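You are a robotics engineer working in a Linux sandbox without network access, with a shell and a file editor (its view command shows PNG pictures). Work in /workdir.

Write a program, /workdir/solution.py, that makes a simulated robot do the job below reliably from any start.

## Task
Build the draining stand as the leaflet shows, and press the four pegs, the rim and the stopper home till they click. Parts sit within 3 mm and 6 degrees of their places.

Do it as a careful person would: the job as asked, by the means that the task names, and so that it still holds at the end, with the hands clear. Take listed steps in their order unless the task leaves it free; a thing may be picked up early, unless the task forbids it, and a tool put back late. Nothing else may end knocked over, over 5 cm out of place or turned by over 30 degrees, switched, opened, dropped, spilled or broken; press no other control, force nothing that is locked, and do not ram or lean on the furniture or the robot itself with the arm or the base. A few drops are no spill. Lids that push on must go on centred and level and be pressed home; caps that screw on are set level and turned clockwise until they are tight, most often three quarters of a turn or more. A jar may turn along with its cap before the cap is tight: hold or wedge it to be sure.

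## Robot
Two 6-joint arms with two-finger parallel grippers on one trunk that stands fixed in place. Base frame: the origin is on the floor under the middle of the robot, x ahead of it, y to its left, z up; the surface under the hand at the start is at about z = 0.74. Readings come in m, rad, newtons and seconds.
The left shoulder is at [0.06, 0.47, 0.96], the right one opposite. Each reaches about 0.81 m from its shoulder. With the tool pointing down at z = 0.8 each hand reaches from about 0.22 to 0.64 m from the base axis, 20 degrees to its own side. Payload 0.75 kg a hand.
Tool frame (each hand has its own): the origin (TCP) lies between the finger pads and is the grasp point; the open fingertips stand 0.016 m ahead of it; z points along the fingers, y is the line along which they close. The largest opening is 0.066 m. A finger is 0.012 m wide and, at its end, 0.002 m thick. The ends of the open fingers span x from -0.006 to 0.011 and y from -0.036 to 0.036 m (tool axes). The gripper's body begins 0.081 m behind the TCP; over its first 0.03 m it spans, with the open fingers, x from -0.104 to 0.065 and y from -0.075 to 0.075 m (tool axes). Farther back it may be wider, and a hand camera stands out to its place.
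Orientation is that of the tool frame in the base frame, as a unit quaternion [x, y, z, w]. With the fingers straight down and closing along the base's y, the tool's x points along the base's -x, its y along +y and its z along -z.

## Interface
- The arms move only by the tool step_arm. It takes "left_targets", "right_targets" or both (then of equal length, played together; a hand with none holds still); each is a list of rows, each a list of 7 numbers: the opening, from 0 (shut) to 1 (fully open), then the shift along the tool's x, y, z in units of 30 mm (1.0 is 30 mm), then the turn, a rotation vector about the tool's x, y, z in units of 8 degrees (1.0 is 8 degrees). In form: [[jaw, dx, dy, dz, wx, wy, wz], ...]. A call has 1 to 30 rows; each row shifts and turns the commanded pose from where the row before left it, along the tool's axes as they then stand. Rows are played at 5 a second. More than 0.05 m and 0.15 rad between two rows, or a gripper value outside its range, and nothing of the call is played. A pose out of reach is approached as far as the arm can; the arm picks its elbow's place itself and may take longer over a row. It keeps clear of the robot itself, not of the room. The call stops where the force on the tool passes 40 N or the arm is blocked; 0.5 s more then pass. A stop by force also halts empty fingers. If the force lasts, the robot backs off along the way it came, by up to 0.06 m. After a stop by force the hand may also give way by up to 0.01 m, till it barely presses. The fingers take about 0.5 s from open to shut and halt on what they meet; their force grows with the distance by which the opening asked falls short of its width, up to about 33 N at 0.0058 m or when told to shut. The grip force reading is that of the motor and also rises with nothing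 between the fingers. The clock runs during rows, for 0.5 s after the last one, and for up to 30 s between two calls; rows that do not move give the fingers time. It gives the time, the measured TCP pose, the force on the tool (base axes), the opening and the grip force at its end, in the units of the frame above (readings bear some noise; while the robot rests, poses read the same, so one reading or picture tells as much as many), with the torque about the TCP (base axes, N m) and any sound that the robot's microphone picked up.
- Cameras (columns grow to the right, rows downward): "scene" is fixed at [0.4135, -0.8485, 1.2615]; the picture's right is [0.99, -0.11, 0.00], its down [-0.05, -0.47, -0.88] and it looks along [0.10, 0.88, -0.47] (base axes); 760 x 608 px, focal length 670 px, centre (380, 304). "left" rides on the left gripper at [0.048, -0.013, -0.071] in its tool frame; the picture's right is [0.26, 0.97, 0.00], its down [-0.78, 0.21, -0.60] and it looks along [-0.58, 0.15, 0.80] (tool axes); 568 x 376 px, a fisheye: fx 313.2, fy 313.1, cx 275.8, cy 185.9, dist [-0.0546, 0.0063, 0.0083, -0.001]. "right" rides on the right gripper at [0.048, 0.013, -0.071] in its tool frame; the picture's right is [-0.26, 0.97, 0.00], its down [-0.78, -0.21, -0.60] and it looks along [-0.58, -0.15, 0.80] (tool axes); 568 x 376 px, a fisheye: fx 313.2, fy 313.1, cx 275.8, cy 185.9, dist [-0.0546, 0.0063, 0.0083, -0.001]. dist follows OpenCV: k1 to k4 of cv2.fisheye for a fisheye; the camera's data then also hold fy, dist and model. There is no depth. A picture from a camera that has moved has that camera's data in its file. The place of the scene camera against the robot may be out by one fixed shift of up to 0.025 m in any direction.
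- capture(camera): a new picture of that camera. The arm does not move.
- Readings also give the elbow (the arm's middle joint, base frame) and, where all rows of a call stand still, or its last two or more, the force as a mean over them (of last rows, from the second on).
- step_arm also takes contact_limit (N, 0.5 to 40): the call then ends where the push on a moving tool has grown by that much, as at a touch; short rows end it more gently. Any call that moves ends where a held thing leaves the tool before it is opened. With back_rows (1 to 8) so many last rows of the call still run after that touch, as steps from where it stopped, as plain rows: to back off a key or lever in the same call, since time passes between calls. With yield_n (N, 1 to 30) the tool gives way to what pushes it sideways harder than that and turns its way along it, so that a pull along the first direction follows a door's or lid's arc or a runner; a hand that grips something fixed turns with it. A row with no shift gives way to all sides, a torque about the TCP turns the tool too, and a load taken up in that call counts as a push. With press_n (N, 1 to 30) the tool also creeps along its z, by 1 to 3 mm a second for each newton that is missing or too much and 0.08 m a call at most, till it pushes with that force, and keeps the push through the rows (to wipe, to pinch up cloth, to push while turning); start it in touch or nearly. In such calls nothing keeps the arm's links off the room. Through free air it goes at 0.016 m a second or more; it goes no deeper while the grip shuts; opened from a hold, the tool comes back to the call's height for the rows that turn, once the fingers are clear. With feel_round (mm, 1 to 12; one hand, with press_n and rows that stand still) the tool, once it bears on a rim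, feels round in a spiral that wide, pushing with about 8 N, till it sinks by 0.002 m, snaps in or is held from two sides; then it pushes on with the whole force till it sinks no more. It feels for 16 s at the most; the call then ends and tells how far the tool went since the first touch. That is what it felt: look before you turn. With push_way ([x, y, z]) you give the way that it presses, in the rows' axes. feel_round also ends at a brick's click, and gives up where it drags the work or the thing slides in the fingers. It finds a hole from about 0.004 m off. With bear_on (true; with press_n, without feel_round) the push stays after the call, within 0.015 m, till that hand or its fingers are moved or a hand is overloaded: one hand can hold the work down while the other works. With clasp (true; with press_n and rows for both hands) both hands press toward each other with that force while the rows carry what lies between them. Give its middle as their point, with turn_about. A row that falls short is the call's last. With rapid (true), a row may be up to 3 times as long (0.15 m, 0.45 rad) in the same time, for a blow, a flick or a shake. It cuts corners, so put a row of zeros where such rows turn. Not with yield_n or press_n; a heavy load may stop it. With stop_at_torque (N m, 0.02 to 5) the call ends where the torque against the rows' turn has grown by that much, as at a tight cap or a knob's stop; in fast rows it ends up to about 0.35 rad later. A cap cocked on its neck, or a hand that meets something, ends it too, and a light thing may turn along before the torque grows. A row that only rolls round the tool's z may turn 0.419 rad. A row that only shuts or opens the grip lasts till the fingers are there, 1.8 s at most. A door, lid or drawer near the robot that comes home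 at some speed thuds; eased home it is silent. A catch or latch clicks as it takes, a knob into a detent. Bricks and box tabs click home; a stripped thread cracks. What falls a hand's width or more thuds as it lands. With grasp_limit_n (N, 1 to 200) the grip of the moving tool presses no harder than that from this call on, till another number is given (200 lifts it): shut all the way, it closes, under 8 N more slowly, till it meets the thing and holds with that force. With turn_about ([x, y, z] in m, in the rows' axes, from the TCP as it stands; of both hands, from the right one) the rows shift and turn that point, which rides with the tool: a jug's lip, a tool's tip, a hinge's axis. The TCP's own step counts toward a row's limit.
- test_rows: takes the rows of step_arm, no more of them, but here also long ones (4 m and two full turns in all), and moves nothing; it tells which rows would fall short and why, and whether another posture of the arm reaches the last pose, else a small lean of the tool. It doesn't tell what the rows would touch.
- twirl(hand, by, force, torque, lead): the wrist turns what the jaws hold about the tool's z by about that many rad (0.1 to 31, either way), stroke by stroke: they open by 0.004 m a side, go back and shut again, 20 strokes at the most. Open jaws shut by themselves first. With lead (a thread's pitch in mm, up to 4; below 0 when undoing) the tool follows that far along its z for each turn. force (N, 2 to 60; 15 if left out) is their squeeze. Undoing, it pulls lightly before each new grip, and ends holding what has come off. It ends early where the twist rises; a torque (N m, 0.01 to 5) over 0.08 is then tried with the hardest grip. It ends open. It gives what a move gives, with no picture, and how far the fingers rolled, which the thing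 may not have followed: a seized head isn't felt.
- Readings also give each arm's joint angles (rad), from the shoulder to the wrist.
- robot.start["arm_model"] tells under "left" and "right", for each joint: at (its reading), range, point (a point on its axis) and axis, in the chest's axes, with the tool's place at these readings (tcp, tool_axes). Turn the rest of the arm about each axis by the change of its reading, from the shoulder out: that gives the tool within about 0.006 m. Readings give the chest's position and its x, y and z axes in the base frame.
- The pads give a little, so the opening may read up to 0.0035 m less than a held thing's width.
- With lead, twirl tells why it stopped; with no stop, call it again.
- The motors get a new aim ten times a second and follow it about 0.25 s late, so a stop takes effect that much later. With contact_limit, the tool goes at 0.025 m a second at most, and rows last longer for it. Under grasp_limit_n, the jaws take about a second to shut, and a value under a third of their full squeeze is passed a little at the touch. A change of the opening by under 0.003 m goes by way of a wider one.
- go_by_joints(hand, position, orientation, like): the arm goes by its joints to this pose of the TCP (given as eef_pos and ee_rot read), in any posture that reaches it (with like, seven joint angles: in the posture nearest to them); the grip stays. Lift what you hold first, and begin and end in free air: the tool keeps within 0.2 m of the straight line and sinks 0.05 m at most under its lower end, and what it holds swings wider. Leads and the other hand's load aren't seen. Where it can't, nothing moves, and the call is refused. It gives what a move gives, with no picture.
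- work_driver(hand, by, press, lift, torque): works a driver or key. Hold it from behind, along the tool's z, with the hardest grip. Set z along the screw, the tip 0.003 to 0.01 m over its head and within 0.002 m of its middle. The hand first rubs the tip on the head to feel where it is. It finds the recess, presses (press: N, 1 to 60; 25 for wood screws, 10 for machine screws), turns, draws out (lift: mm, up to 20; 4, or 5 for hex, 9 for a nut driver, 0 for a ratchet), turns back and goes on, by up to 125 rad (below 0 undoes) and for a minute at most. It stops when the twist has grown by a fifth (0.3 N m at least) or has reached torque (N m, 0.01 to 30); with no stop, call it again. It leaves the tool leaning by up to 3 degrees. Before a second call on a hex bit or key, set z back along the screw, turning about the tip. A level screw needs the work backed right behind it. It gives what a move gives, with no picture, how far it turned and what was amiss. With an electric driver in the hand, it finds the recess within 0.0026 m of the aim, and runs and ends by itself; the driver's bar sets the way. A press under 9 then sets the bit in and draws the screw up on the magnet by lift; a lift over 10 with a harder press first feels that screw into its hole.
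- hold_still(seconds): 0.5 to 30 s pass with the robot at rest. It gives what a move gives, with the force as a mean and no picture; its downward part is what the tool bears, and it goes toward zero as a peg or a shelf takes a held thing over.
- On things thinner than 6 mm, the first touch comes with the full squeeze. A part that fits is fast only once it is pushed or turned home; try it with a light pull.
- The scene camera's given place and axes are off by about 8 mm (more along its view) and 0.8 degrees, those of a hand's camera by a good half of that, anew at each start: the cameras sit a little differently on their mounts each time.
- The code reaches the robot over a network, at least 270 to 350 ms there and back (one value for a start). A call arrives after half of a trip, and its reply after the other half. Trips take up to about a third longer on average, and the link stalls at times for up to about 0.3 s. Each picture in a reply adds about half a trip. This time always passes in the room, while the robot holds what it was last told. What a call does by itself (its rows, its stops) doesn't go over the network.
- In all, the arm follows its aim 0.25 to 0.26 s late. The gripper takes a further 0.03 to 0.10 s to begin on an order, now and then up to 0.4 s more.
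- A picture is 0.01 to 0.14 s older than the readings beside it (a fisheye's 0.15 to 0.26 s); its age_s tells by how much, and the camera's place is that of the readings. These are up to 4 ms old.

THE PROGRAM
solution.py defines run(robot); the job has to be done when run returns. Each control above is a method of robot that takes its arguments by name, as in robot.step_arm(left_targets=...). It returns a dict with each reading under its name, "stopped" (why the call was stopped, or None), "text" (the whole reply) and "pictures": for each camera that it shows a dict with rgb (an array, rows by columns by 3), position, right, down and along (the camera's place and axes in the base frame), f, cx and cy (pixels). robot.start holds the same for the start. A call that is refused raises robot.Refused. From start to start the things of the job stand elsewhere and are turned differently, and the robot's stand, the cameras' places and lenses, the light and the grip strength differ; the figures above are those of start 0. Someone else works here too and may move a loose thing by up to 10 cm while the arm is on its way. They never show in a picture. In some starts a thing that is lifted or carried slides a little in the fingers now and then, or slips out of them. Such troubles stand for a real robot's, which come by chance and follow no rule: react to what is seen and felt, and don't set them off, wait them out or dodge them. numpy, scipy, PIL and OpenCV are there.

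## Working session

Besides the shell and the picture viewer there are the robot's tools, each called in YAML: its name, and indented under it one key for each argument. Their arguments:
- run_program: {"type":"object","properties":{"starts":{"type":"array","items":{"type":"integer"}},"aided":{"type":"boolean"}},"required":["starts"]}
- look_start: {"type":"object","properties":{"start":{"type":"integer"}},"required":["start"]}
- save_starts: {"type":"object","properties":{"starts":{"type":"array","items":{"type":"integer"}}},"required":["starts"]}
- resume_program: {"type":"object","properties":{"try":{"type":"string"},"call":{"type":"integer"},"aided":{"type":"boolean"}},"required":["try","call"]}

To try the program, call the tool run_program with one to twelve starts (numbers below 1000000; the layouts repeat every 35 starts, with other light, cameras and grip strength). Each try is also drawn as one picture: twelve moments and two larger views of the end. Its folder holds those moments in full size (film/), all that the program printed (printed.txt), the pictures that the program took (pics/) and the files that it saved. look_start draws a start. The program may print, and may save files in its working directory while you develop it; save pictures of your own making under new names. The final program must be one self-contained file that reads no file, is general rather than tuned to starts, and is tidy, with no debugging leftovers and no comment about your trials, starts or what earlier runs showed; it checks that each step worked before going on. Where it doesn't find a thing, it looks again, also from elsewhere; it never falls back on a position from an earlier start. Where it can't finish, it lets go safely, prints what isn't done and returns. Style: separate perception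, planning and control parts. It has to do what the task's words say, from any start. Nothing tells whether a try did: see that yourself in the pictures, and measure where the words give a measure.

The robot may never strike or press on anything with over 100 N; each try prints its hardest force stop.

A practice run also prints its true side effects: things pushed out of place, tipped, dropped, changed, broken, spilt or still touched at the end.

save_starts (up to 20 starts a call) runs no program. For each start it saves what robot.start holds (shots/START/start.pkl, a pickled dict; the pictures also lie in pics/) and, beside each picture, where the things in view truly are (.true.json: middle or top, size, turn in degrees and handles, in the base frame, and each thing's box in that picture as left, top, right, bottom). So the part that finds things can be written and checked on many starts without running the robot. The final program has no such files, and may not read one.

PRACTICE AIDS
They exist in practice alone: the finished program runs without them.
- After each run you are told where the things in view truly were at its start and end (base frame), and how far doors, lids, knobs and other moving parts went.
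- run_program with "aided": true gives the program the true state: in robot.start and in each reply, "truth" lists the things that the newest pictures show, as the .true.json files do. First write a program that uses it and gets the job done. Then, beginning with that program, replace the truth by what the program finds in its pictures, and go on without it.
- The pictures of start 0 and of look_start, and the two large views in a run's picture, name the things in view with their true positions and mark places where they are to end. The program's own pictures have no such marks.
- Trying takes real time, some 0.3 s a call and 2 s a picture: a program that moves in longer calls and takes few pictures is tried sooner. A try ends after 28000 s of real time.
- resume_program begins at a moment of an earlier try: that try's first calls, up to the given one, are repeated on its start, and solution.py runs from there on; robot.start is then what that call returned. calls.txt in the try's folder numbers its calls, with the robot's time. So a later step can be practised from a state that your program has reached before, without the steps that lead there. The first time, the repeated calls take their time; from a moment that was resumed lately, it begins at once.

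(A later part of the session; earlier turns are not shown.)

```bash
cd /workdir; cat src/k_control.py
```

```text
from j_grasping import *  # DEV
# ======================================================================================
# Control, part 1: moving a soft arm with friction to where it is truly wanted.
# ======================================================================================

STIFFNESS = np.array([60, 110, 165, 15, 37, 10.0])      # N m per rad
JITTER = scatter(0.35 * MM, 2.5e-3)                     # of the motors' aim
ROW_SHIFT, ROW_TURN = 0.03, 8 * DEG                     # the units of a row
MAX_SHIFT, MAX_TURN, MAX_ROWS = 0.047, 0.14, 30


class Setback(Exception):
    """A step did not go as planned."""


class DeadEnd(Setback):
    """A setback that is unlikely to go away with another try."""


class Trail:
    """A Kalman filter over how far each joint trails its aim, and over the error with which that aim is reckoned here.

    The rows of its terms are friction, more friction under load, sag under load, and what changes from place to place.
    """

    USUAL = np.array([(2.5, 10, 4.5, 1, 2.3, 1), (0, 16, 2, 0, 0, 0), (0, -34, -4, 0, -5, 0), (0, 0, 0, 0, 0, 0)]) * 1e-3
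    SPREAD = np.array([(1.2, 3, 2, 0.7, 1, 0.7), (0, 3, 1, 0, 0, 0), (0, 8, 6, 8, 6, 0), (1, 2, 1.5, 1.2, 1.2, 1.2)]) * 1e-3
    LOCAL, AIM = slice(18, 24), slice(24, 30)

    def __init__(self, arm):
        self.arm, self.terms = arm, self.USUAL.copy()
        self.covariance = np.diag(np.r_[self.SPREAD.ravel() ** 2, np.zeros(6)])
        self.doubt_aim(8 * MM, 12e-3)

    def doubt_aim(self, shift, angle):
        self.covariance[self.AIM], self.covariance[:, self.AIM] = 0, 0
        to_origin = lever(self.arm.tool()[:3, 3], np.zeros(3))
        self.covariance[self.AIM, self.AIM] = to_origin @ scatter(shift, angle) @ to_origin.T

    def factors(self, joints, heading):
        load = self.arm.loads(joints)
        return np.stack(np.broadcast_arrays(heading, heading * np.abs(load), load, 1), axis=-2)

    def lead(self, joints, heading):
        """By how much the aims must lead postures whose joints head one way (1), the other (-1) or nowhere (0)."""
        return np.sum(self.factors(joints, heading) * self.terms, axis=-2)

    def wander(self, travel):
        keep = np.exp(-travel / SLACK_RANGE)
        self.terms[3] *= keep
        self.covariance[self.LOCAL] *= keep
        self.covariance[:, self.LOCAL] *= keep
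        self.covariance[self.LOCAL, self.LOCAL] += np.diag(self.SPREAD[3] ** 2) * (1 - keep ** 2)

    def learn(self, aim, heading):
        """Learns from where the joints came to rest behind an aim; returns the motion that corrects the reckoned aim."""
        joints, chain, moved = self.arm.joints, self.arm.chain, np.abs(heading) > 0.99
        to_joints = np.linalg.inv(chain.jacobian(joints))
        rows = np.hstack([*map(np.diag, self.factors(joints, heading)), to_joints @ lever(np.zeros(3), chain.forward(joints)[:3, 3])])[moved]
        noise = (to_joints @ JITTER @ to_joints.T + 1e-6 * np.eye(6))[moved][:, moved]
        excess, spread = (aim - joints - self.lead(joints, heading))[moved], rows @ self.covariance @ rows.T
        oddness = excess @ np.linalg.solve(spread + noise, excess) / max(len(excess), 1)
        gain = self.covariance @ rows.T @ np.linalg.inv(spread + noise * (1 + (oddness / 3) ** 2))
        change = gain @ excess
        self.covariance -= gain @ rows @ self.covariance
        self.terms += change[:24].reshape(4, 6)
        if oddness > 5:
            self.covariance[self.AIM, self.AIM] *= 2
        hook('trail', self, oddness, chain.jacobian(joints) @ (aim - joints - self.lead(joints, heading)))  # DEV
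        return nudged(np.eye(4), -change[self.AIM])


class Ear:
    """Keeps in mind whether a click has been heard."""

    def __init__(self):
        self.clicked = False

    def listen(self, reply):
        self.clicked |= any(line.startswith("heard") and ("snap" in line or "click" in line) for line in reply["text"].splitlines())
        if 'heard' in reply: hook('say', f'   heard {reply["heard"]}')  # DEV
        return reply


class Hand:
    """Drives one arm, and keeps track of the aim that the robot holds for it."""

    def __init__(self, robot, scene, arm, ear):
        self.robot, self.scene, self.arm, self.ear = robot, scene, arm, ear
        self.aim, self.jaw, self.trail = arm.told_tool(robot.start), 1.0, Trail(arm)
        self.reply, self.width = robot.start, 0.0

    def read(self, reply):
        self.reply = self.ear.listen(reply)
        for arm in self.scene.arms:
            arm.move_to(arm.chain.backward(arm.told_tool(reply)))
            arm.gap = float(reply[arm.name + "_finger_gap"])

    def rows_to(self, aims, jaws):
        rows, last = [], self.aim
        for aim, jaw in zip(aims, jaws):
            step = difference(aim, last)
            count = int(max(norm(step[:3]) / MAX_SHIFT, norm(step[3:]) / MAX_TURN)) + 1
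            for between in [nudged(last, step * k / count) for k in range(1, count + 1)]:
                local = inverse(last) @ between
                rows.append(([float(jaw), *map(float, local[:3, 3] / ROW_SHIFT), *map(float, turn_of(local[:3, :3]) / ROW_TURN)], between))
                last = between
        return rows

    def play(self, aims, jaws):
        """Sends aims, as the robot reckons poses, one to a row."""
        rows = self.rows_to(aims, jaws)
        for first in range(0, len(rows), MAX_ROWS):
            chunk = rows[first:first + MAX_ROWS]
            try:
                self.read(self.robot.step_arm(**{self.arm.name + "_targets": [row for row, _ in chunk]}))
            except self.robot.Refused as refusal:
                raise Setback(f"a move of the {self.arm.name} arm was refused: {refusal}") from None
            self.aim, self.jaw = chunk[-1][1], chunk[-1][0][0]
            stopped, held = self.reply["stopped"], self.scene.held(self.arm)
            if stopped:
                self.guess_aim()
            if held and (self.arm.gap < 0.5 * self.width or "left the tool" in (stopped or "")):
                held.lose()
                raise Setback(f"the {held.kind.name} slipped out of the fingers")
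            if stopped:
                raise Setback(f"the {self.arm.name} arm was {stopped}")

    def guess_aim(self):
        """After a stop the aim is only known from the load on the motors."""
        name, chain, joints = self.arm.name, self.arm.chain, self.arm.joints
        torques = chain.jacobian(joints).T @ np.r_[self.reply[name + "_contact_force"], self.reply[name + "_torque"]]
        self.aim = chain.forward(joints + self.trail.lead(joints, 0) - torques / STIFFNESS)
        self.trail.doubt_aim(5 * MM, 10e-3)

    def follow(self, postures, gap=None, push=None, last_gap=None):
        """Goes through postures, leading each joint by its friction.

        The fingers take the one gap before the move and the other at its end. It ends with the motors
        relaxed or, given a push (N), bearing down with about that.
        """
        chain, trail, start = self.arm.chain, self.trail, self.arm.joints
        trail.wander(norm(postures[-1] - start))
        heading = np.clip(np.diff(np.vstack([start, postures]), axis=0) / 0.6e-3, -1, 1)
        aims = postures + trail.lead(postures, heading)
        if push is None:
            ending = [aims[-1], aims[-1], postures[-1] + trail.lead(postures[-1], heading[-1] * (0.3, 0.3, 0.3, 1, 1, 1))]
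        else:
            jacobian = chain.jacobian(postures[-1])
            sinking = np.clip(np.linalg.solve(jacobian, np.r_[-EZ, 0, 0, 0]) / 0.4, -1, 1)
            edge = postures[-1] + trail.lead(postures[-1], sinking)
            ending = [edge - share * push * jacobian[2] / STIFFNESS for share in (0.6, 1, 1)]
        jaw = self.jaw if gap is None else gap / OPENING
        poses = [self.aim] * int(jaw != self.jaw) + list(chain.forward(np.vstack([aims, ending])))
        self.play(poses, [jaw] * (len(poses) - 2) + [jaw if last_gap is None else last_gap / OPENING] * 2)
        if push is None:
            self.aim = trail.learn(aims[-1], heading[-1]) @ self.aim

    def travel(self, goal, gap=None):
        """Goes through free air to a posture, slowly where there is little room; the fingers have a gap when it is there."""
        legs = route(Room(self.scene, self.arm, min(self.arm.gap, gap or OPENING)), goal)
        if legs is None:
            raise Setback(f"the {self.arm.name} arm has no free way")
        postures = []
        for line, clearance in legs:
            pace = np.clip(1.3 * np.minimum(clearance[:-1], clearance[1:]), 12 * MM, 45 * MM)
            steps = np.maximum(sweep_length(self.arm, line[:-1], line[1:]) / pace, np.abs(np.diff(line, axis=0)).max(axis=1) / 0.13)
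            clock = np.r_[0, np.cumsum(steps)]
            ticks = np.linspace(0, clock[-1], int(clock[-1]) + 2)[1:]
            ticks = np.r_[ticks[:-1], clock[-1] - 0.2 * ticks[0], clock[-1]]
            postures.append(np.array([np.interp(ticks, clock, column) for column in line.T]).T)
        self.follow(np.vstack(postures or [goal]), gap if gap and gap < self.arm.gap - 2 * MM else None, last_gap=gap)

    def glide(self, goal, spacing=12 * MM, **options):
        """Takes the tool straight to a true pose."""
        postures = straight_line(self.arm, self.arm.tool(), goal, spacing)
        if np.isnan(postures).any() or np.abs(np.diff(np.vstack([self.arm.joints, postures]), axis=0)).max() > 0.5:
            raise Setback(f"the {self.arm.name} arm cannot reach along a straight way")
        self.follow(postures, **options)

    def settle(self, goal, tolerance, point=np.zeros(3), tries=3, **options):
        """Glides to a true pose, and corrects until a point that rides on the tool is near enough to its place."""
        for _ in range(tries):
            self.glide(goal, 9 * MM, **options)
            miss = carry(self.arm.tool(), point) - carry(goal, point)
            hook('say', f'   settle {miss.reshape(-1) * 1e3}')  # DEV
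            if np.linalg.norm(miss * (1, 1, 0.6), axis=-1).max() < tolerance:
                break
        return miss

    def widest(self, joints, gap):
        """The full opening if there is room to open that far at a posture, else the given gap."""
        rooms = [Room(self.scene, self.arm, wider) for wider in np.linspace(gap, OPENING, 4)[1:]]
        return OPENING if min(room.clearance(joints[None])[0] for room in rooms) > 4 * MM else gap

    def rise(self, height):
        """Goes straight up, or as nearly so as the arm reaches; empty fingers take their best way out and open wide if they have room."""
        goal = raised(self.arm, self.arm.joints, height, EZ if self.scene.held(self.arm) else way_out(Room(self.scene, self.arm)))
        if goal is None:
            raise Setback(f"the {self.arm.name} arm cannot rise")
        self.glide(self.arm.tool(goal), 9 * MM, last_gap=self.widest(goal, self.jaw * OPENING) if self.jaw else None)

    def shut(self):
        self.play([self.aim] * 2, [0, 0])
        self.width = self.arm.gap

    def relax(self):
        """Takes the load off the motors where the hand is."""
        self.play([self.unloaded_aim()] * 2, [self.jaw] * 2)

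    def open(self, gap):
        """Relaxes, and then opens the fingers."""
        self.play([self.unloaded_aim()] * 4, [self.jaw] * 2 + [gap / OPENING] * 2)

    def unloaded_aim(self):
        return self.arm.chain.forward(self.arm.joints + self.trail.lead(self.arm.joints, 0))

    def snap(self):
        """A view from where the hand is."""
        return self.scene.view(self.arm, self.ear.listen(self.robot.capture(camera=self.arm.name))["pictures"][self.arm.name])
```

```bash
cd /workdir; cut -c1-200 runs/017_start51/say.txt | grep -v settle | tail -90
```

```text
139 == checkpoint rim real 2 cpu 0
139  grip rim right cost 0.4 (0, 0, 12) lean 30 gap 66
144    gripped 56.8 of 57.6
146    held 0.74 gap 56.8
147    watch 0.08 -> 0.61
150    over ['base', 'rim']: miss 1.19 h 22.3 tilt 0.1 r0.64 l0.69 F [5.9 4.1 1.2] gap 56.8
153    aligned: miss 0.99 h 12.0 tilt 0.2  F [-1.  -0.5 -3.9] gap 56.8
154    pecked: miss 0.90 h 0.6 tilt 0.2  F [0.4 0.8 0.7] gap 56.8
155    press 3: miss 0.78 h 0.4 tilt 0.2  F [-2.2 -3.1 10.7] gap 56.8
158    doubted: miss 0.65 h 0.9 tilt 0.3  F [ 2.5  1.4 -0.2] gap 56.8
162    left True False rel [103.9   45.38  85.07]: miss 0.50 h 0.8 tilt 0.2 r0.93 l0.93 
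162 SETBACK the rim is not home
162  grip rim right cost 0.4 (0, 0, 12) lean 30 gap 66
168    gripped 56.1 of 57.6
169    press 3: miss 0.47 h 0.6 tilt 0.3  F [ 8.4  6.5 12.7] gap 56.1
170    press 7: miss 0.37 h 0.4 tilt 0.2  F [ 1.6  1.6 19.2] gap 56.1
171    press 11: miss 0.34 h -0.0 tilt 0.3  F [ 1.5  1.9 24.7] gap 56.2
172 SETBACK the rim slipped out of the fingers
188    found rim 0.89 [568.55 -85.46 845.39] T0
188  grip rim right cost 0.4 (0, 0, 12) lean 30 gap 66
195    gripped 57.0 of 57.6
196    press 3: miss 1.01 h 0.4 tilt 0.0  F [ 4.5  4.  11.8] gap 57.0
197    press 7: miss 2.44 h -6.3 tilt 0.7  F [ 9.2  6.9 15.8] gap 57.1
200    doubted: miss 0.73 h 2.4 tilt 0.5  F [-0.5 -0.6 -0.8] gap 56.5
204    left True False rel [104.04  44.3   85.16]: miss 0.94 h 0.9 tilt 0.2 r0.92 
204 SETBACK the rim is not home
204  aside rim to [ 436.14 -185.39  752.  ] yaw 0
204  grip rim right cost 0.4 (0, 0, 12) lean 30 gap 66
209    gripped 56.9 of 57.6
211    held 0.60 gap 56.9
211    set down at [ 436.14 -185.39  759.7 ] drop 0 unrest 0
218 TURN SLEEVE
218 == checkpoint sleeve real 256 cpu 14
218  direct None staged 2.47085083361209
218  aside sleeve to [ 486.73 -377.73  780.33] yaw 180
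218  grip sleeve right cost 1.2 (0, 0, 13) lean 45 gap 66
224    gripped 55.9 of 57
226    held 0.90 gap 55.9
226    set down at [ 486.73 -335.23  780.33] drop 0 unrest 0
234  grip sleeve right cost 1.1 (0, 0, 72) lean 45 gap 66
237    watch 0.00 -> 0.23
240    MOVED sleeve [ 2.09 -4.2  -0.33  0.1  -1.03 -0.56] 109 0.50 -> 142 0.65
245    gripped 55.2 of 57
247    held 0.34 gap 55.2
248    watch 0.00 -> 0.83
251    over ['base', 'sleeve']: miss 1.73 h 27.3 tilt 1.7 r0.61 l0.27 F [-0.3  0.   0.3] gap 55.2
252    aligned: miss 0.19 h 16.3 tilt 0.2  F [-6.5 -2.2 -0.8] gap 55.2
253    pecked: miss 1.09 h 10.0 tilt 0.4  F [ 4.   1.1 -0.1] gap 55.2
255    aligned: miss 0.36 h 16.5 tilt 0.1  F [-4.8 -2.5 -0.8] gap 55.2
256    pecked: miss 1.80 h 10.8 tilt 0.3  F [2.  0.5 1.1] gap 55.2
260    aligned: miss 0.67 h 16.5 tilt 0.2  F [ 5.1  1.2 -1.6] gap 55.2
261    pecked: miss 0.66 h 10.7 tilt 0.3  F [-10.3  -5.6   0.9] gap 55.2
262 SETBACK the sleeve does not enter its seat
266    over ['base', 'sleeve']: miss 1.42 h 30.8 tilt 0.9 r0.62 l0.60 F [-12.1  -4.9  -1.4] gap 55.2
269    aligned: miss 0.86 h 15.8 tilt 0.2  F [-0.1  1.4 -4. ] gap 55.2
270    pecked: miss 0.98 h 11.8 tilt 0.3  F [-5.3 -3.9  1.6] gap 55.2
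274    aligned: miss 1.12 h 16.4 tilt 0.2  F [-4.5 -1.9 -1.2] gap 55.2
275    pecked: miss 1.51 h 11.9 tilt 0.4  F [ 0.6 -0.6  2.4] gap 55.2
278    aligned: miss 0.81 h 17.1 tilt 0.2  F [ 8.5  4.1 -1.5] gap 55.2
279    pecked: miss 2.42 h 8.2 tilt 0.2  F [ 1.4  1.1 -0.6] gap 55.2
280    press 3: miss 2.50 h -0.3 tilt 0.6  F [0.4 1.6 9.2] gap 55.2
284    left True False rel [104.17  44.75   3.99]: miss 0.28 h -2.8 tilt 0.0 r0.52 l0.67 
284 SETBACK the sleeve is not home
284  grip sleeve right cost 0.6 (0, 0, 72) lean 30 gap 66
291    gripped 56.0 of 57
292    press 3: miss 0.87 h -1.8 tilt 0.3  F [-6.2 -5.1  8.1] gap 56.0
296    left True False rel [104.02  45.61   4.94]: miss 0.81 h -1.9 tilt 0.3 r0.66 
296 == checkpoint rim real 527 cpu 37
296  grip rim right cost 0.4 (0, 0, 12) lean 30 gap 66
301    gripped 57.2 of 57.6
303    held 0.69 gap 57.2
304    watch 0.00 -> 0.68
308    over ['base', 'rim']: miss 2.31 h 22.3 tilt 0.4 r0.70 l0.72 F [5.6 4.4 1.1] gap 57.2
309    aligned: miss 0.69 h 11.2 tilt 0.0  F [0.9 0.1 0.5] gap 57.2
310    pecked: miss 0.85 h 2.2 tilt 0.1  F [-5.6 -3.9  0.5] gap 57.2
311    heard snap
311    press 3: miss 0.96 h 0.8 tilt 0.2  F [ 0.4  0.7 13. ] gap 57.2
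315    left True True rel [103.58  45.61  84.46]: miss 1.18 h 0.2 tilt 0.4 r0.90 l0.84 
319 == checkpoint  real 601 cpu 42
```

```bash
cd /workdir; cat src/j_grasping.py
```

```text
from i_planning import *  # DEV
# ======================================================================================
# Planning, part 3: how to grip a thing so that it can be both picked up and put in its place.
# ======================================================================================

DOWNWARD = turn(EY * np.pi)
HOVER = 45 * MM
LEANS = np.r_[np.arange(-170, 181, 10), -45, 45, -135, 135] * DEG


@dataclass
class Grasp:
    """A pose of the tool in a thing's frame, and the opening with which the fingers come to it."""
    arm: Arm
    hold: Hold
    tool: np.ndarray
    gap: float
    cost: float = 0.0

    @property
    def width(self):
        return self.hold.width * MM


def spins(kind):
    """The turns about its axis after which a part fits as well as before."""
    count = 24 if kind.round else kind.folds
    return pose(rotation=about_z(np.arange(count) * 2 * np.pi / count))


def gripping(hold, leans, half_turns=0):
    """The poses of the tool, in a thing's frame, that take a hold at some leans."""
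    point = pose(np.array(hold.point) * MM, hold.axes @ hold.skew @ about_z(half_turns * np.pi) @ about_y(leans) @ DOWNWARD)
    return point @ pose((-PINCH[0], 0, hold.depth * MM - FINGER_END))


def openings(hold):
    return [min((hold.width + spare) * MM, OPENING) for spare in (17, 9)]


def awkwardness(arm, tools, rise):
    """The cost of the postures at poses of the tool and straight above them; infinite where out of reach."""
    low, high = arm.solve(tools), arm.solve(shifted(tools, rise * EZ))
    fine = within_limits(arm, low) & within_limits(arm, high) & (tools[..., 2, 2] < -0.15) & (np.abs(tools[..., 2, 1]) < 0.85) \
        & (np.abs(high - low).max(axis=-1) < 0.7)
    lean = np.arccos(np.clip(-tools[..., 2, 2], -1, 1))
    return np.where(fine, strain(arm, np.nan_to_num(low)) + 0.3 * strain(arm, np.nan_to_num(high)) + 0.8 * lean ** 2, np.inf)


def ways_out(tools):
    """The ways on which open fingers can leave a thing: straight up, or back along themselves."""
    return np.broadcast_to(EZ, tools[..., :3, 2].shape), -tools[..., :3, 2]


def gaps_along(room, tools, ways, shares):
    """The clearances at some shares of the way from each of some poses of the tool to where it hovers."""
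    postures = room.arm.solve(shifted(tools[:, None], HOVER * ways[:, None] * np.array(shares)[:, None])).reshape(-1, 6)
    return np.where(np.isnan(postures).any(axis=1), -FAR, room.clearance(np.nan_to_num(postures))).reshape(len(tools), -1)


def way_out(room):
    """The way on which an empty hand leaves where it is: up, unless it would catch on something there."""
    tools = room.arm.tool()[None]
    up, back = (gaps_along(room, tools, ways, np.linspace(0.1, 1, 10)).min() for ways in ways_out(tools))
    return ways_out(tools)[int(up < min(back, 2 * MM) - 1.5 * MM)][0]


def tightness(room, tools, ways, least):
    """The cost of having little room at poses of the tool and on some ways from them; infinite with less than the least."""
    gaps = gaps_along(room, tools, ways, (0, 0.3, 1))
    fine = gaps.min(axis=1) > least
    if fine.any():
        fine[fine] = gaps_along(room, tools[fine], ways[fine], (0.15, 0.47, 0.65, 0.82)).min(axis=1) > least
    return np.where(fine, 0.5 * ramp(-gaps[:, 0], -4 * MM, 0) + 0.5 * ramp(-gaps[:, 1], -5 * MM, 0), np.inf)


def cheapest(room, tools, costs, least, leaving):
    """The index and the whole cost of the best among poses of the tool, for coming down to them or for leaving them."""
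    best = (None, np.inf)
    order = np.argsort(costs)[:np.isfinite(costs).sum()]
    for batch in np.array_split(order, len(order) // 4 + 1):
        if not len(batch) or costs[batch[0]] > best[1] - 0.3:
            break
        up, back = ways_out(tools[batch])
        total = costs[batch] + tightness(room, tools[batch], up, least)
        if leaving and np.isinf(total).all():
            total = costs[batch] + tightness(room, tools[batch], back, least) + 0.3
        if total.min() < best[1]:
            best = (batch[np.argmin(total)], total.min())
    return best


def shuts_freely(scene, arm, thing, tools, hold):
    """At which poses of the tool the fingertips meet nothing but a thing as they shut on a hold of it."""
    room, gaps = Room(scene, arm, ignore=(thing,), alone=True), np.linspace(hold.width * MM, openings(hold)[0], 4)
    room.points = np.vstack([points[points[:, 2] > 5 * MM] for points, _ in (gripper_points(arm, gap) for gap in gaps[:-1])])
    room.radii = np.zeros(len(room.points))
    return room.around(tools) > -1.5 * MM


def release_gap(width):
    return min(width + 8 * MM, OPENING)


def choose_grasp(scene, arm, thing, places, source, holds, beat, margin):
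    """The best grasp of a thing, at its pose or at source, with which it can be put at one of some places; None if there is none."""
    kind, source, families = thing.kind, thing.pose if source is None else source, []
    holds = holds or kind.holds + kind.fallen_holds * bool(source[2, 2] < 0.95)
    for hold, half_turns in itertools.product(holds, range(2 if kind is BASE else 1)):
        tools = spins(kind) @ gripping(hold, LEANS, half_turns)[:, None]
        picks = source @ tools
        pick_costs = awkwardness(arm, picks, HOVER)
        able = hold.cost + pick_costs.min(axis=1) < beat
        if able.any():
            puts = (places[:, None] @ tools[able, None]).reshape(able.sum(), -1, 4, 4) if len(places) else picks[able]
            put_costs = awkwardness(arm, puts, HOVER + kind.entry * MM) if len(places) else np.zeros(puts.shape[:2])
            families += [(hold.cost + costs[0].min() + costs[1].min(), hold, *poses, costs) for poses, costs in
                         zip(zip(picks[able], puts), zip(pick_costs[able], put_costs))]
    best, rooms = None, {}

    def room(gap, putting):
        if (gap, putting) not in rooms:
            rooms[gap, putting] = Room(scene, arm, gap, scene.stand() if putting and kind is BASE else (thing,), alone=True)
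            rooms[gap, putting].obstacles += [(thing.shape, place) for place in (places if putting else [source])]
        return rooms[gap, putting]

    for least, hold, picks, puts, costs in sorted(families, key=lambda family: family[0]):
        if least >= (best.cost - 0.4 if best else beat):
            break
        reached = np.flatnonzero(np.isfinite(costs[0]))
        costs[0][reached[~shuts_freely(scene, arm, thing, picks[reached], hold)]] = np.inf
        put_cost = cheapest(room(release_gap(hold.width * MM), True), puts, costs[1], margin, True)[1] if len(places) else 0
        for narrow, gap in enumerate(openings(hold) if np.isfinite(put_cost) else ()):
            k, pick_cost = cheapest(room(gap, False), picks, costs[0], margin, False)
            cost = hold.cost + pick_cost + put_cost + 0.3 * narrow
            if cost < (best.cost if best else beat):
                best = Grasp(arm, hold, inverse(source) @ picks[k], gap, cost)
    return best


def choose_placing(scene, thing, place):
    """Of a place for a held thing and its like turns, the one that its arm can best put it at; None if there is none."""
    arm, kind = thing.holder, thing.kind
    options = place @ spins(kind)
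    tools = options @ inverse(thing.unknown.value)
    costs = awkwardness(arm, tools, HOVER + kind.entry * MM) + 0.05 * np.nan_to_num(np.abs(arm.solve(tools) - arm.joints).max(axis=1))
    room = Room(scene, arm, release_gap(arm.gap), load=False, alone=True)
    room.obstacles.append((thing.shape, place))
    k, _ = cheapest(room, tools, costs, -1.5 * MM, True)
    return None if k is None else options[k]


def choose_landing(scene, thing, places):
    """The first of some places on the table at which a held thing can be let go, and how far above it; (None, 0) if there is none."""
    for place, drop in ((place, drop * MM) for place in places for drop in (0, 4, 8, 13)):
        chosen = choose_placing(scene, thing, shifted(place, drop * EZ))
        if chosen is not None:
            return shifted(chosen, -drop * EZ), drop
    return None, 0


def best_grasp(scene, thing, places, source=None, holds=None, beat=np.inf, margin=0.8 * MM):
    """The best grasp of a thing with either of the free arms."""
    best, at = None, (thing.pose if source is None else source)[:3, 3]
    for arm in sorted(scene.free_arms(), key=lambda each: norm(each.chain.shoulder - at)):
        best = choose_grasp(scene, arm, thing, places, source, holds, best.cost - 0.3 if best else beat, margin) or best
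    return best


def any_grasp(scene, thing):
    """A grasp that gets a thing out of a tight spot, if need be askew and with the fingers brushing what lies beside it."""
    kind, holds = thing.kind, thing.kind.holds + thing.kind.fallen_holds
    holds += tuple(replace(hold, cost=hold.cost + abs(angle) / 20, skew=about(angle * DEG)) for hold in holds
                   for about in [about_x] * (kind is not HOOP) + [about_z] * (not kind.round) for angle in (-18, 18, -32, 32))
    return best_grasp(scene, thing, (), holds=holds) or best_grasp(scene, thing, (), holds=holds, margin=-2 * MM)


# ======================================================================================
# Planning, part 4: where the base should stand for a step, and where things can be put aside.
# ======================================================================================


ELBOW_ROOM = Shape([], [Tube(0, 110, -50, 100)])        # kept free round a thing that is to be picked up


def gap_between(shape, place, bodies):
    """The distance of a thing from the nearest of some others."""
    points, gaps = carry(place, shape.skin[::2]), [1.0]
    for other, other_place in bodies:
        if norm(carry(other_place, other.middle) - carry(place, shape.middle)) < other.size + shape.size + 0.06:
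            gaps.append(other.distance(carry(inverse(other_place), points)).min())
    return min(gaps)


def lanes(scene, shift):
    """The room that the base sweeps on its way, ahead or back and then sideways, as obstacles."""
    block = carry(scene.base.pose, corners(*BASE.shape.high[:2] / MM, 0, 100) * MM)
    stops = [block, block + shift * EX, block + shift]
    return [(Shape([], [Hull(np.vstack(leg))]), np.eye(4)) for leg in zip(stops, stops[1:])]


def in_the_way(scene, shift):
    """The things that the base would run into."""
    swept, standing = lanes(scene, shift), lanes(scene, 0 * shift)
    return [thing for thing in scene.known(scene.mat, *scene.stand()) if not (thing.holder or thing.rests_on)
            and (gap := gap_between(thing.shape, thing.pose, swept)) < 5 * MM
            and gap < gap_between(thing.shape, thing.pose, standing) - 1 * MM]


def haul_grasp(scene, shift):
    """The best grasp of a wall of the base that lies across its way; pulling is better than pushing."""
    place = scene.base.pose
    facing = [unit(place[:3, :3] @ np.multiply(hold.point, (1, 1, 0))) @ unit(shift) for hold in WALL_HOLDS]
    holds = [replace(hold, cost=0.5 * (1 - way)) for hold, way in zip(WALL_HOLDS, facing) if abs(way) > 0.7]
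    return best_grasp(scene, scene.base, shifted(place, shift)[None], holds=holds)


def legs_of(shift):
    return [leg for leg in (shift * EX, shift * EY) if norm(leg)]


def can_haul(scene, shift):
    before, possible = scene.belief.state(), True
    with scene.without(in_the_way(scene, shift)):
        for leg in legs_of(shift):
            possible = possible and haul_grasp(scene, leg) is not None
            scene.shake(scene.stand(), np.zeros((6, 6)), pose(leg))
    scene.belief.restore(before)
    return possible


def seat_effort(scene, arm, step, earlier, shifts):
    """How awkward a step is at best after each of some shifts of the base, with only the stand and some earlier steps' parts in the way."""
    kind, efforts = step.part.kind, [np.full(len(shifts), 6.0)]
    turned = step.release_place @ spins(kind)[::2 if kind.round else 1, None]
    for hold in kind.holds:
        room = Room(scene, arm, release_gap(hold.width * MM), load=False, alone=True)
        room.obstacles = [(thing.shape, thing.pose) for thing in scene.stand()] + [(other.part.shape, other.place) for other in earlier]
        tools = (turned @ gripping(hold, LEANS[np.abs(LEANS) < 1.1])).reshape(-1, 4, 4)
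        tools = shifted(tools[room.around(tools) > 0], shifts[:, None])
        efforts.append(hold.cost + awkwardness(arm, tools, HOVER + kind.entry * MM).min(axis=1, initial=np.inf))
    return np.min(efforts, axis=0)


def choose_shift(scene, steps):
    """By how much the base is best slid for some steps; it is to stay on the mat."""
    slack = (inverse(scene.mat.pose) @ scene.base.pose)[0, 3] - BASE.shape.high[1] + MAT.shape.high[0] - 6 * MM
    backs = [0.0] + [way for way in (0.5 * slack, slack) if way > 0.025] if slack > -0.015 else [slack]
    sideways = [0.0] + [side * way for way in (0.03, 0.045, 0.07, 0.1, 0.13) for side in (1, -1)]
    shifts = np.array([(-x, y, 0) for x in backs for y in sideways])
    efforts = np.array([np.min([seat_effort(scene, arm, step, steps[:number], shifts) for arm in near_arms(scene, step.part)], axis=0)
                        for number, step in enumerate(steps)]) ** 2
    costs = efforts.max(axis=0) + 0.5 * efforts.mean(axis=0) + 0.8 * np.count_nonzero(shifts, axis=1)
    costs += [sum(np.inf if thing in scene.holders else 0.5 for thing in in_the_way(scene, shift)) for shift in shifts]
    return next((shifts[k] for k in np.argsort(costs) if np.isfinite(costs[k]) and can_haul(scene, shifts[k])), np.zeros(3))


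def free_spots(scene, thing, rotations, keep_out, users):
    """Poses in which a thing would rest flat and clear of all else; first those that are handy for some arms that may use it."""
    shape, mat = thing.shape, scene.mat.pose
    bodies = scene.bodies(thing, scene.mat) + scene.surroundings() + lanes(scene, np.zeros(3))
    bringers, options = near_arms(scene, thing), []
    for x, y in itertools.product(np.arange(-0.14, 0.25, 0.025), np.arange(-0.5, 0.53, 0.025)):
        at = carry(mat, (x, y, 0))
        stretch = [max(min(norm((at - arm.chain.shoulder)[:2]) for arm in arms) - 0.48, 0) for arms in (bringers, users)]
        options.append((np.dot((3, 2), stretch) + 0.6 * norm(at - thing.middle) + 0.6 * norm(at - scene.base.middle), at))
    for _, at in sorted(options, key=lambda option: option[0]):
        if min(other.distance(carry(inverse(place), at[None] + 10 * MM * EZ))[0] for other, place in bodies) < 30 * MM:
            continue
        for rotation in rotations:
            place = resting(shape, rotation, at[0], at[1], scene.level(at))
            outline = carry(place, corners(*(shape.high - shape.middle)[:2] / MM + 6, 0, shape.high[2] / MM) * MM)
            around = (outline[:, None] + corners(20, 20, 0, 0) * MM * (scene.level(at) < MAT_TOP)).reshape(-1, 3)
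            on_table = carry(inverse(mat), outline)[:, 0].min() > -MAT.shape.high[0] - 5 * MM
            if on_table and np.ptp(scene.level(around)) == 0 and gap_between(shape, place, bodies) > 24 * MM \
                    and gap_between(shape, place, keep_out) > 15 * MM:
                yield place


def staging_ways(thing):
    """The ways up in which a thing may be let go, none less upright than it is, each with the way up in which it then rests."""
    kind, upright = thing.kind, thing.pose[2, 2]
    ways = [(rest, rest) for number, rest in enumerate(kind.rests) if number == 0 or rest[2, 2] > upright - 0.3]
    return ways + [(about_x(kind.topples), UPRIGHT)] * bool(kind.topples and upright < 0.5)


def plan_staging(scene, thing, seat, keep_out=(), straight_on=False):
    """The cost, a grasp and a free spot for putting a thing aside; if it is to go straight on to its seat, the cost is that of both moves."""
    kind, users = thing.kind, arms_near(scene, seat[:3, 3], 0.06)
    best, least = (np.inf, None, None), best_grasp(scene, thing, ())
    for number, (way, rest) in enumerate(staging_ways(thing) if least else ()):
        yaws = [0] if kind.round and abs(way[2, 2]) > 0.9 else np.arange(0, 180 if way[2, 2] > 0.9 else 360, 30) * DEG
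        for tried, place in enumerate(itertools.islice(free_spots(scene, thing, about_z(np.array(yaws)) @ way, keep_out, users), 0, 750, 5)):
            if best[0] < least.cost + 0.3 or (best[1] and tried >= 30):
                break
            level, reach = scene.level(place[:3, 3]), min(norm(place[:3, 3] - arm.chain.shoulder) for arm in users)
            cost = 0.2 * number + 0.4 * (level < MAT_TOP) + 3 * max(reach - 0.6, 0)
            first = best_grasp(scene, thing, place[None], beat=best[0] - cost - 0.2)
            if first and straight_on:
                landed = resting(kind.shape, place[:3, :3] @ way.T @ rest, *carry(place, kind.shape.middle)[:2], level)
                second = best_grasp(scene, thing, seat[None], landed, beat=best[0] - cost - first.cost)
                cost += second.cost if second else np.inf
            if first and cost + first.cost < best[0]:
                best = (cost + first.cost, first, place)
    return best


def entangled(scene, thing):
    """Whether a loose thing lies on the base or against something else."""
    return not thing.rests_on and gap_between(thing.shape, thing.pose, scene.bodies(thing, scene.mat) + lanes(scene, np.zeros(3))) < 4 * MM


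def crowding(scene, thing):
    """The fewest of its nearest neighbours without which a thing could be picked up."""
    loose = [other for other in scene.known(thing, scene.mat, *scene.holders, *scene.stand()) if not other.holder]
    nearest = sorted(loose, key=lambda other: norm(other.middle - thing.middle))[:4]
    for group in (group for count in range(5) for group in itertools.combinations(nearest, count)):
        with scene.without(group):
            if best_grasp(scene, thing, (), beat=3):
                return group
    return ()


# ======================================================================================
# Planning, part 5: the steps of the leaflet.
# ======================================================================================


def feet_of(kind, place):
    """The points on which a part stands at a pose."""
    return carry(place, np.array(kind.feet) * MM)


@dataclass(eq=False)
class Step:
    """A part and its seat on the base. The parts of the carriers form that seat."""
    base: Thing
    part: Thing
    seat: np.ndarray
    carriers: tuple = ()
    clicked: bool = False
    presses: int = 0            # how often the part has been pushed with all the force that is used

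    @property
    def done(self):
        return self.part.rests_on is self.base

    @property
    def place(self):
        """Where the part belongs, given how the carriers have come to sit."""
        drifts = [step.part.middle - carry(step.place, step.part.shape.middle) for step in self.carriers]
        return shifted(self.base.pose @ self.seat, np.mean(drifts or [np.zeros(3)], axis=0).clip(-1.5 * MM, 1.5 * MM) * (1, 1, 0))

    @property
    def release_place(self):
        return shifted(self.place, self.part.kind.drop * MM * EZ)

    def errors(self):
        """How far the part's feet are beside their places, how far the higher one is above its place, and how much it leans."""
        kind, place = self.part.kind, self.part.pose
        feet, homes = feet_of(kind, place), feet_of(kind, self.place)
        offsets = min(feet - homes, feet - homes[::-1], key=norm)
        return np.linalg.norm(offsets[:, :2], axis=1).max(), offsets[:, 2].max(), angle_between(place[:3, 2], EZ)

    @property
    def height(self):
        return self.errors()[1]

    @property
    def engaged(self):
        """Whether the part has passed the mouth of its seat."""
        beside, above, lean = self.errors()
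        return beside < 5 * MM and above < (self.part.kind.entry - 4) * MM and lean < 8 * DEG

    @property
    def home(self):
        beside, above, lean = self.errors()
        return beside < 2.8 * MM and abs(above) < 2.8 * MM and lean < 5 * DEG

    @property
    def fast(self):
        """Whether a part that clicks has done so, or has stood several hard pushes without."""
        return self.clicked or not self.part.kind.clicks or self.presses >= 3

    def tool(self, turned, height):
        """The tool's pose that holds the part some millimetres above its seat, turned as it is in a given pose."""
        kind = self.part.kind
        shift = feet_of(kind, self.place).mean(axis=0) - feet_of(kind, turned).mean(axis=0) + height * MM * EZ
        return shifted(turned, shift) @ inverse(self.part.unknown.value)

    def nearest_place(self):
        """Of the like poses in which the part is home, the one nearest to its present pose."""
        kind, now = self.part.kind, self.part.pose
        if kind.round:
            return pose(self.place[:3, 3], turn_between(now[:3, 2], EZ) @ now[:3, :3])
        return min(self.place @ spins(kind), key=lambda option: norm(difference(option, now)[3:]))


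def arms_near(scene, point, leeway):
    """The arm that is nearest to a point, and the other one too if it is about as near."""
    reach = {arm: norm(arm.chain.shoulder - point) for arm in scene.arms}
    return [arm for arm in sorted(reach, key=reach.get) if reach[arm] < min(reach.values()) + leeway]


def near_arms(scene, thing):
    """The arm that holds a thing, or else those that are near it."""
    return [thing.holder] if thing.holder else arms_near(scene, thing.middle, 0.15)


def leaflet(scene):
    """The steps in the leaflet's order, in three stretches; for each stretch the base may stand elsewhere."""
    def steps(parts, seats, carriers=()):
        shoulder = near_arms(scene, parts[0])[0].chain.shoulder
        parts = sorted(parts, key=lambda part: (not part.found, norm(part.middle - scene.base.middle)))
        seats = sorted(seats, key=lambda place: -norm((scene.base.pose @ place)[:3, 3] - shoulder))
        return [Step(scene.base, part, place, carriers) for part, place in zip(parts, seats)]

    rails, sleeve, bar = steps(scene.rails, RAIL_SEATS), steps([scene.sleeve], [SLEEVE_SEAT]), steps([scene.bar], [BAR_SEAT])
    return [rails + steps(scene.hoops, HOOP_SEATS, rails),
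            steps([scene.grid], [GRID_SEAT]) + sleeve + steps([scene.rim], [RIM_SEAT], sleeve) + steps([scene.stopper], [STOPPER_SEAT]),
            bar + steps(scene.pegs, PEG_SEATS, bar)]
```

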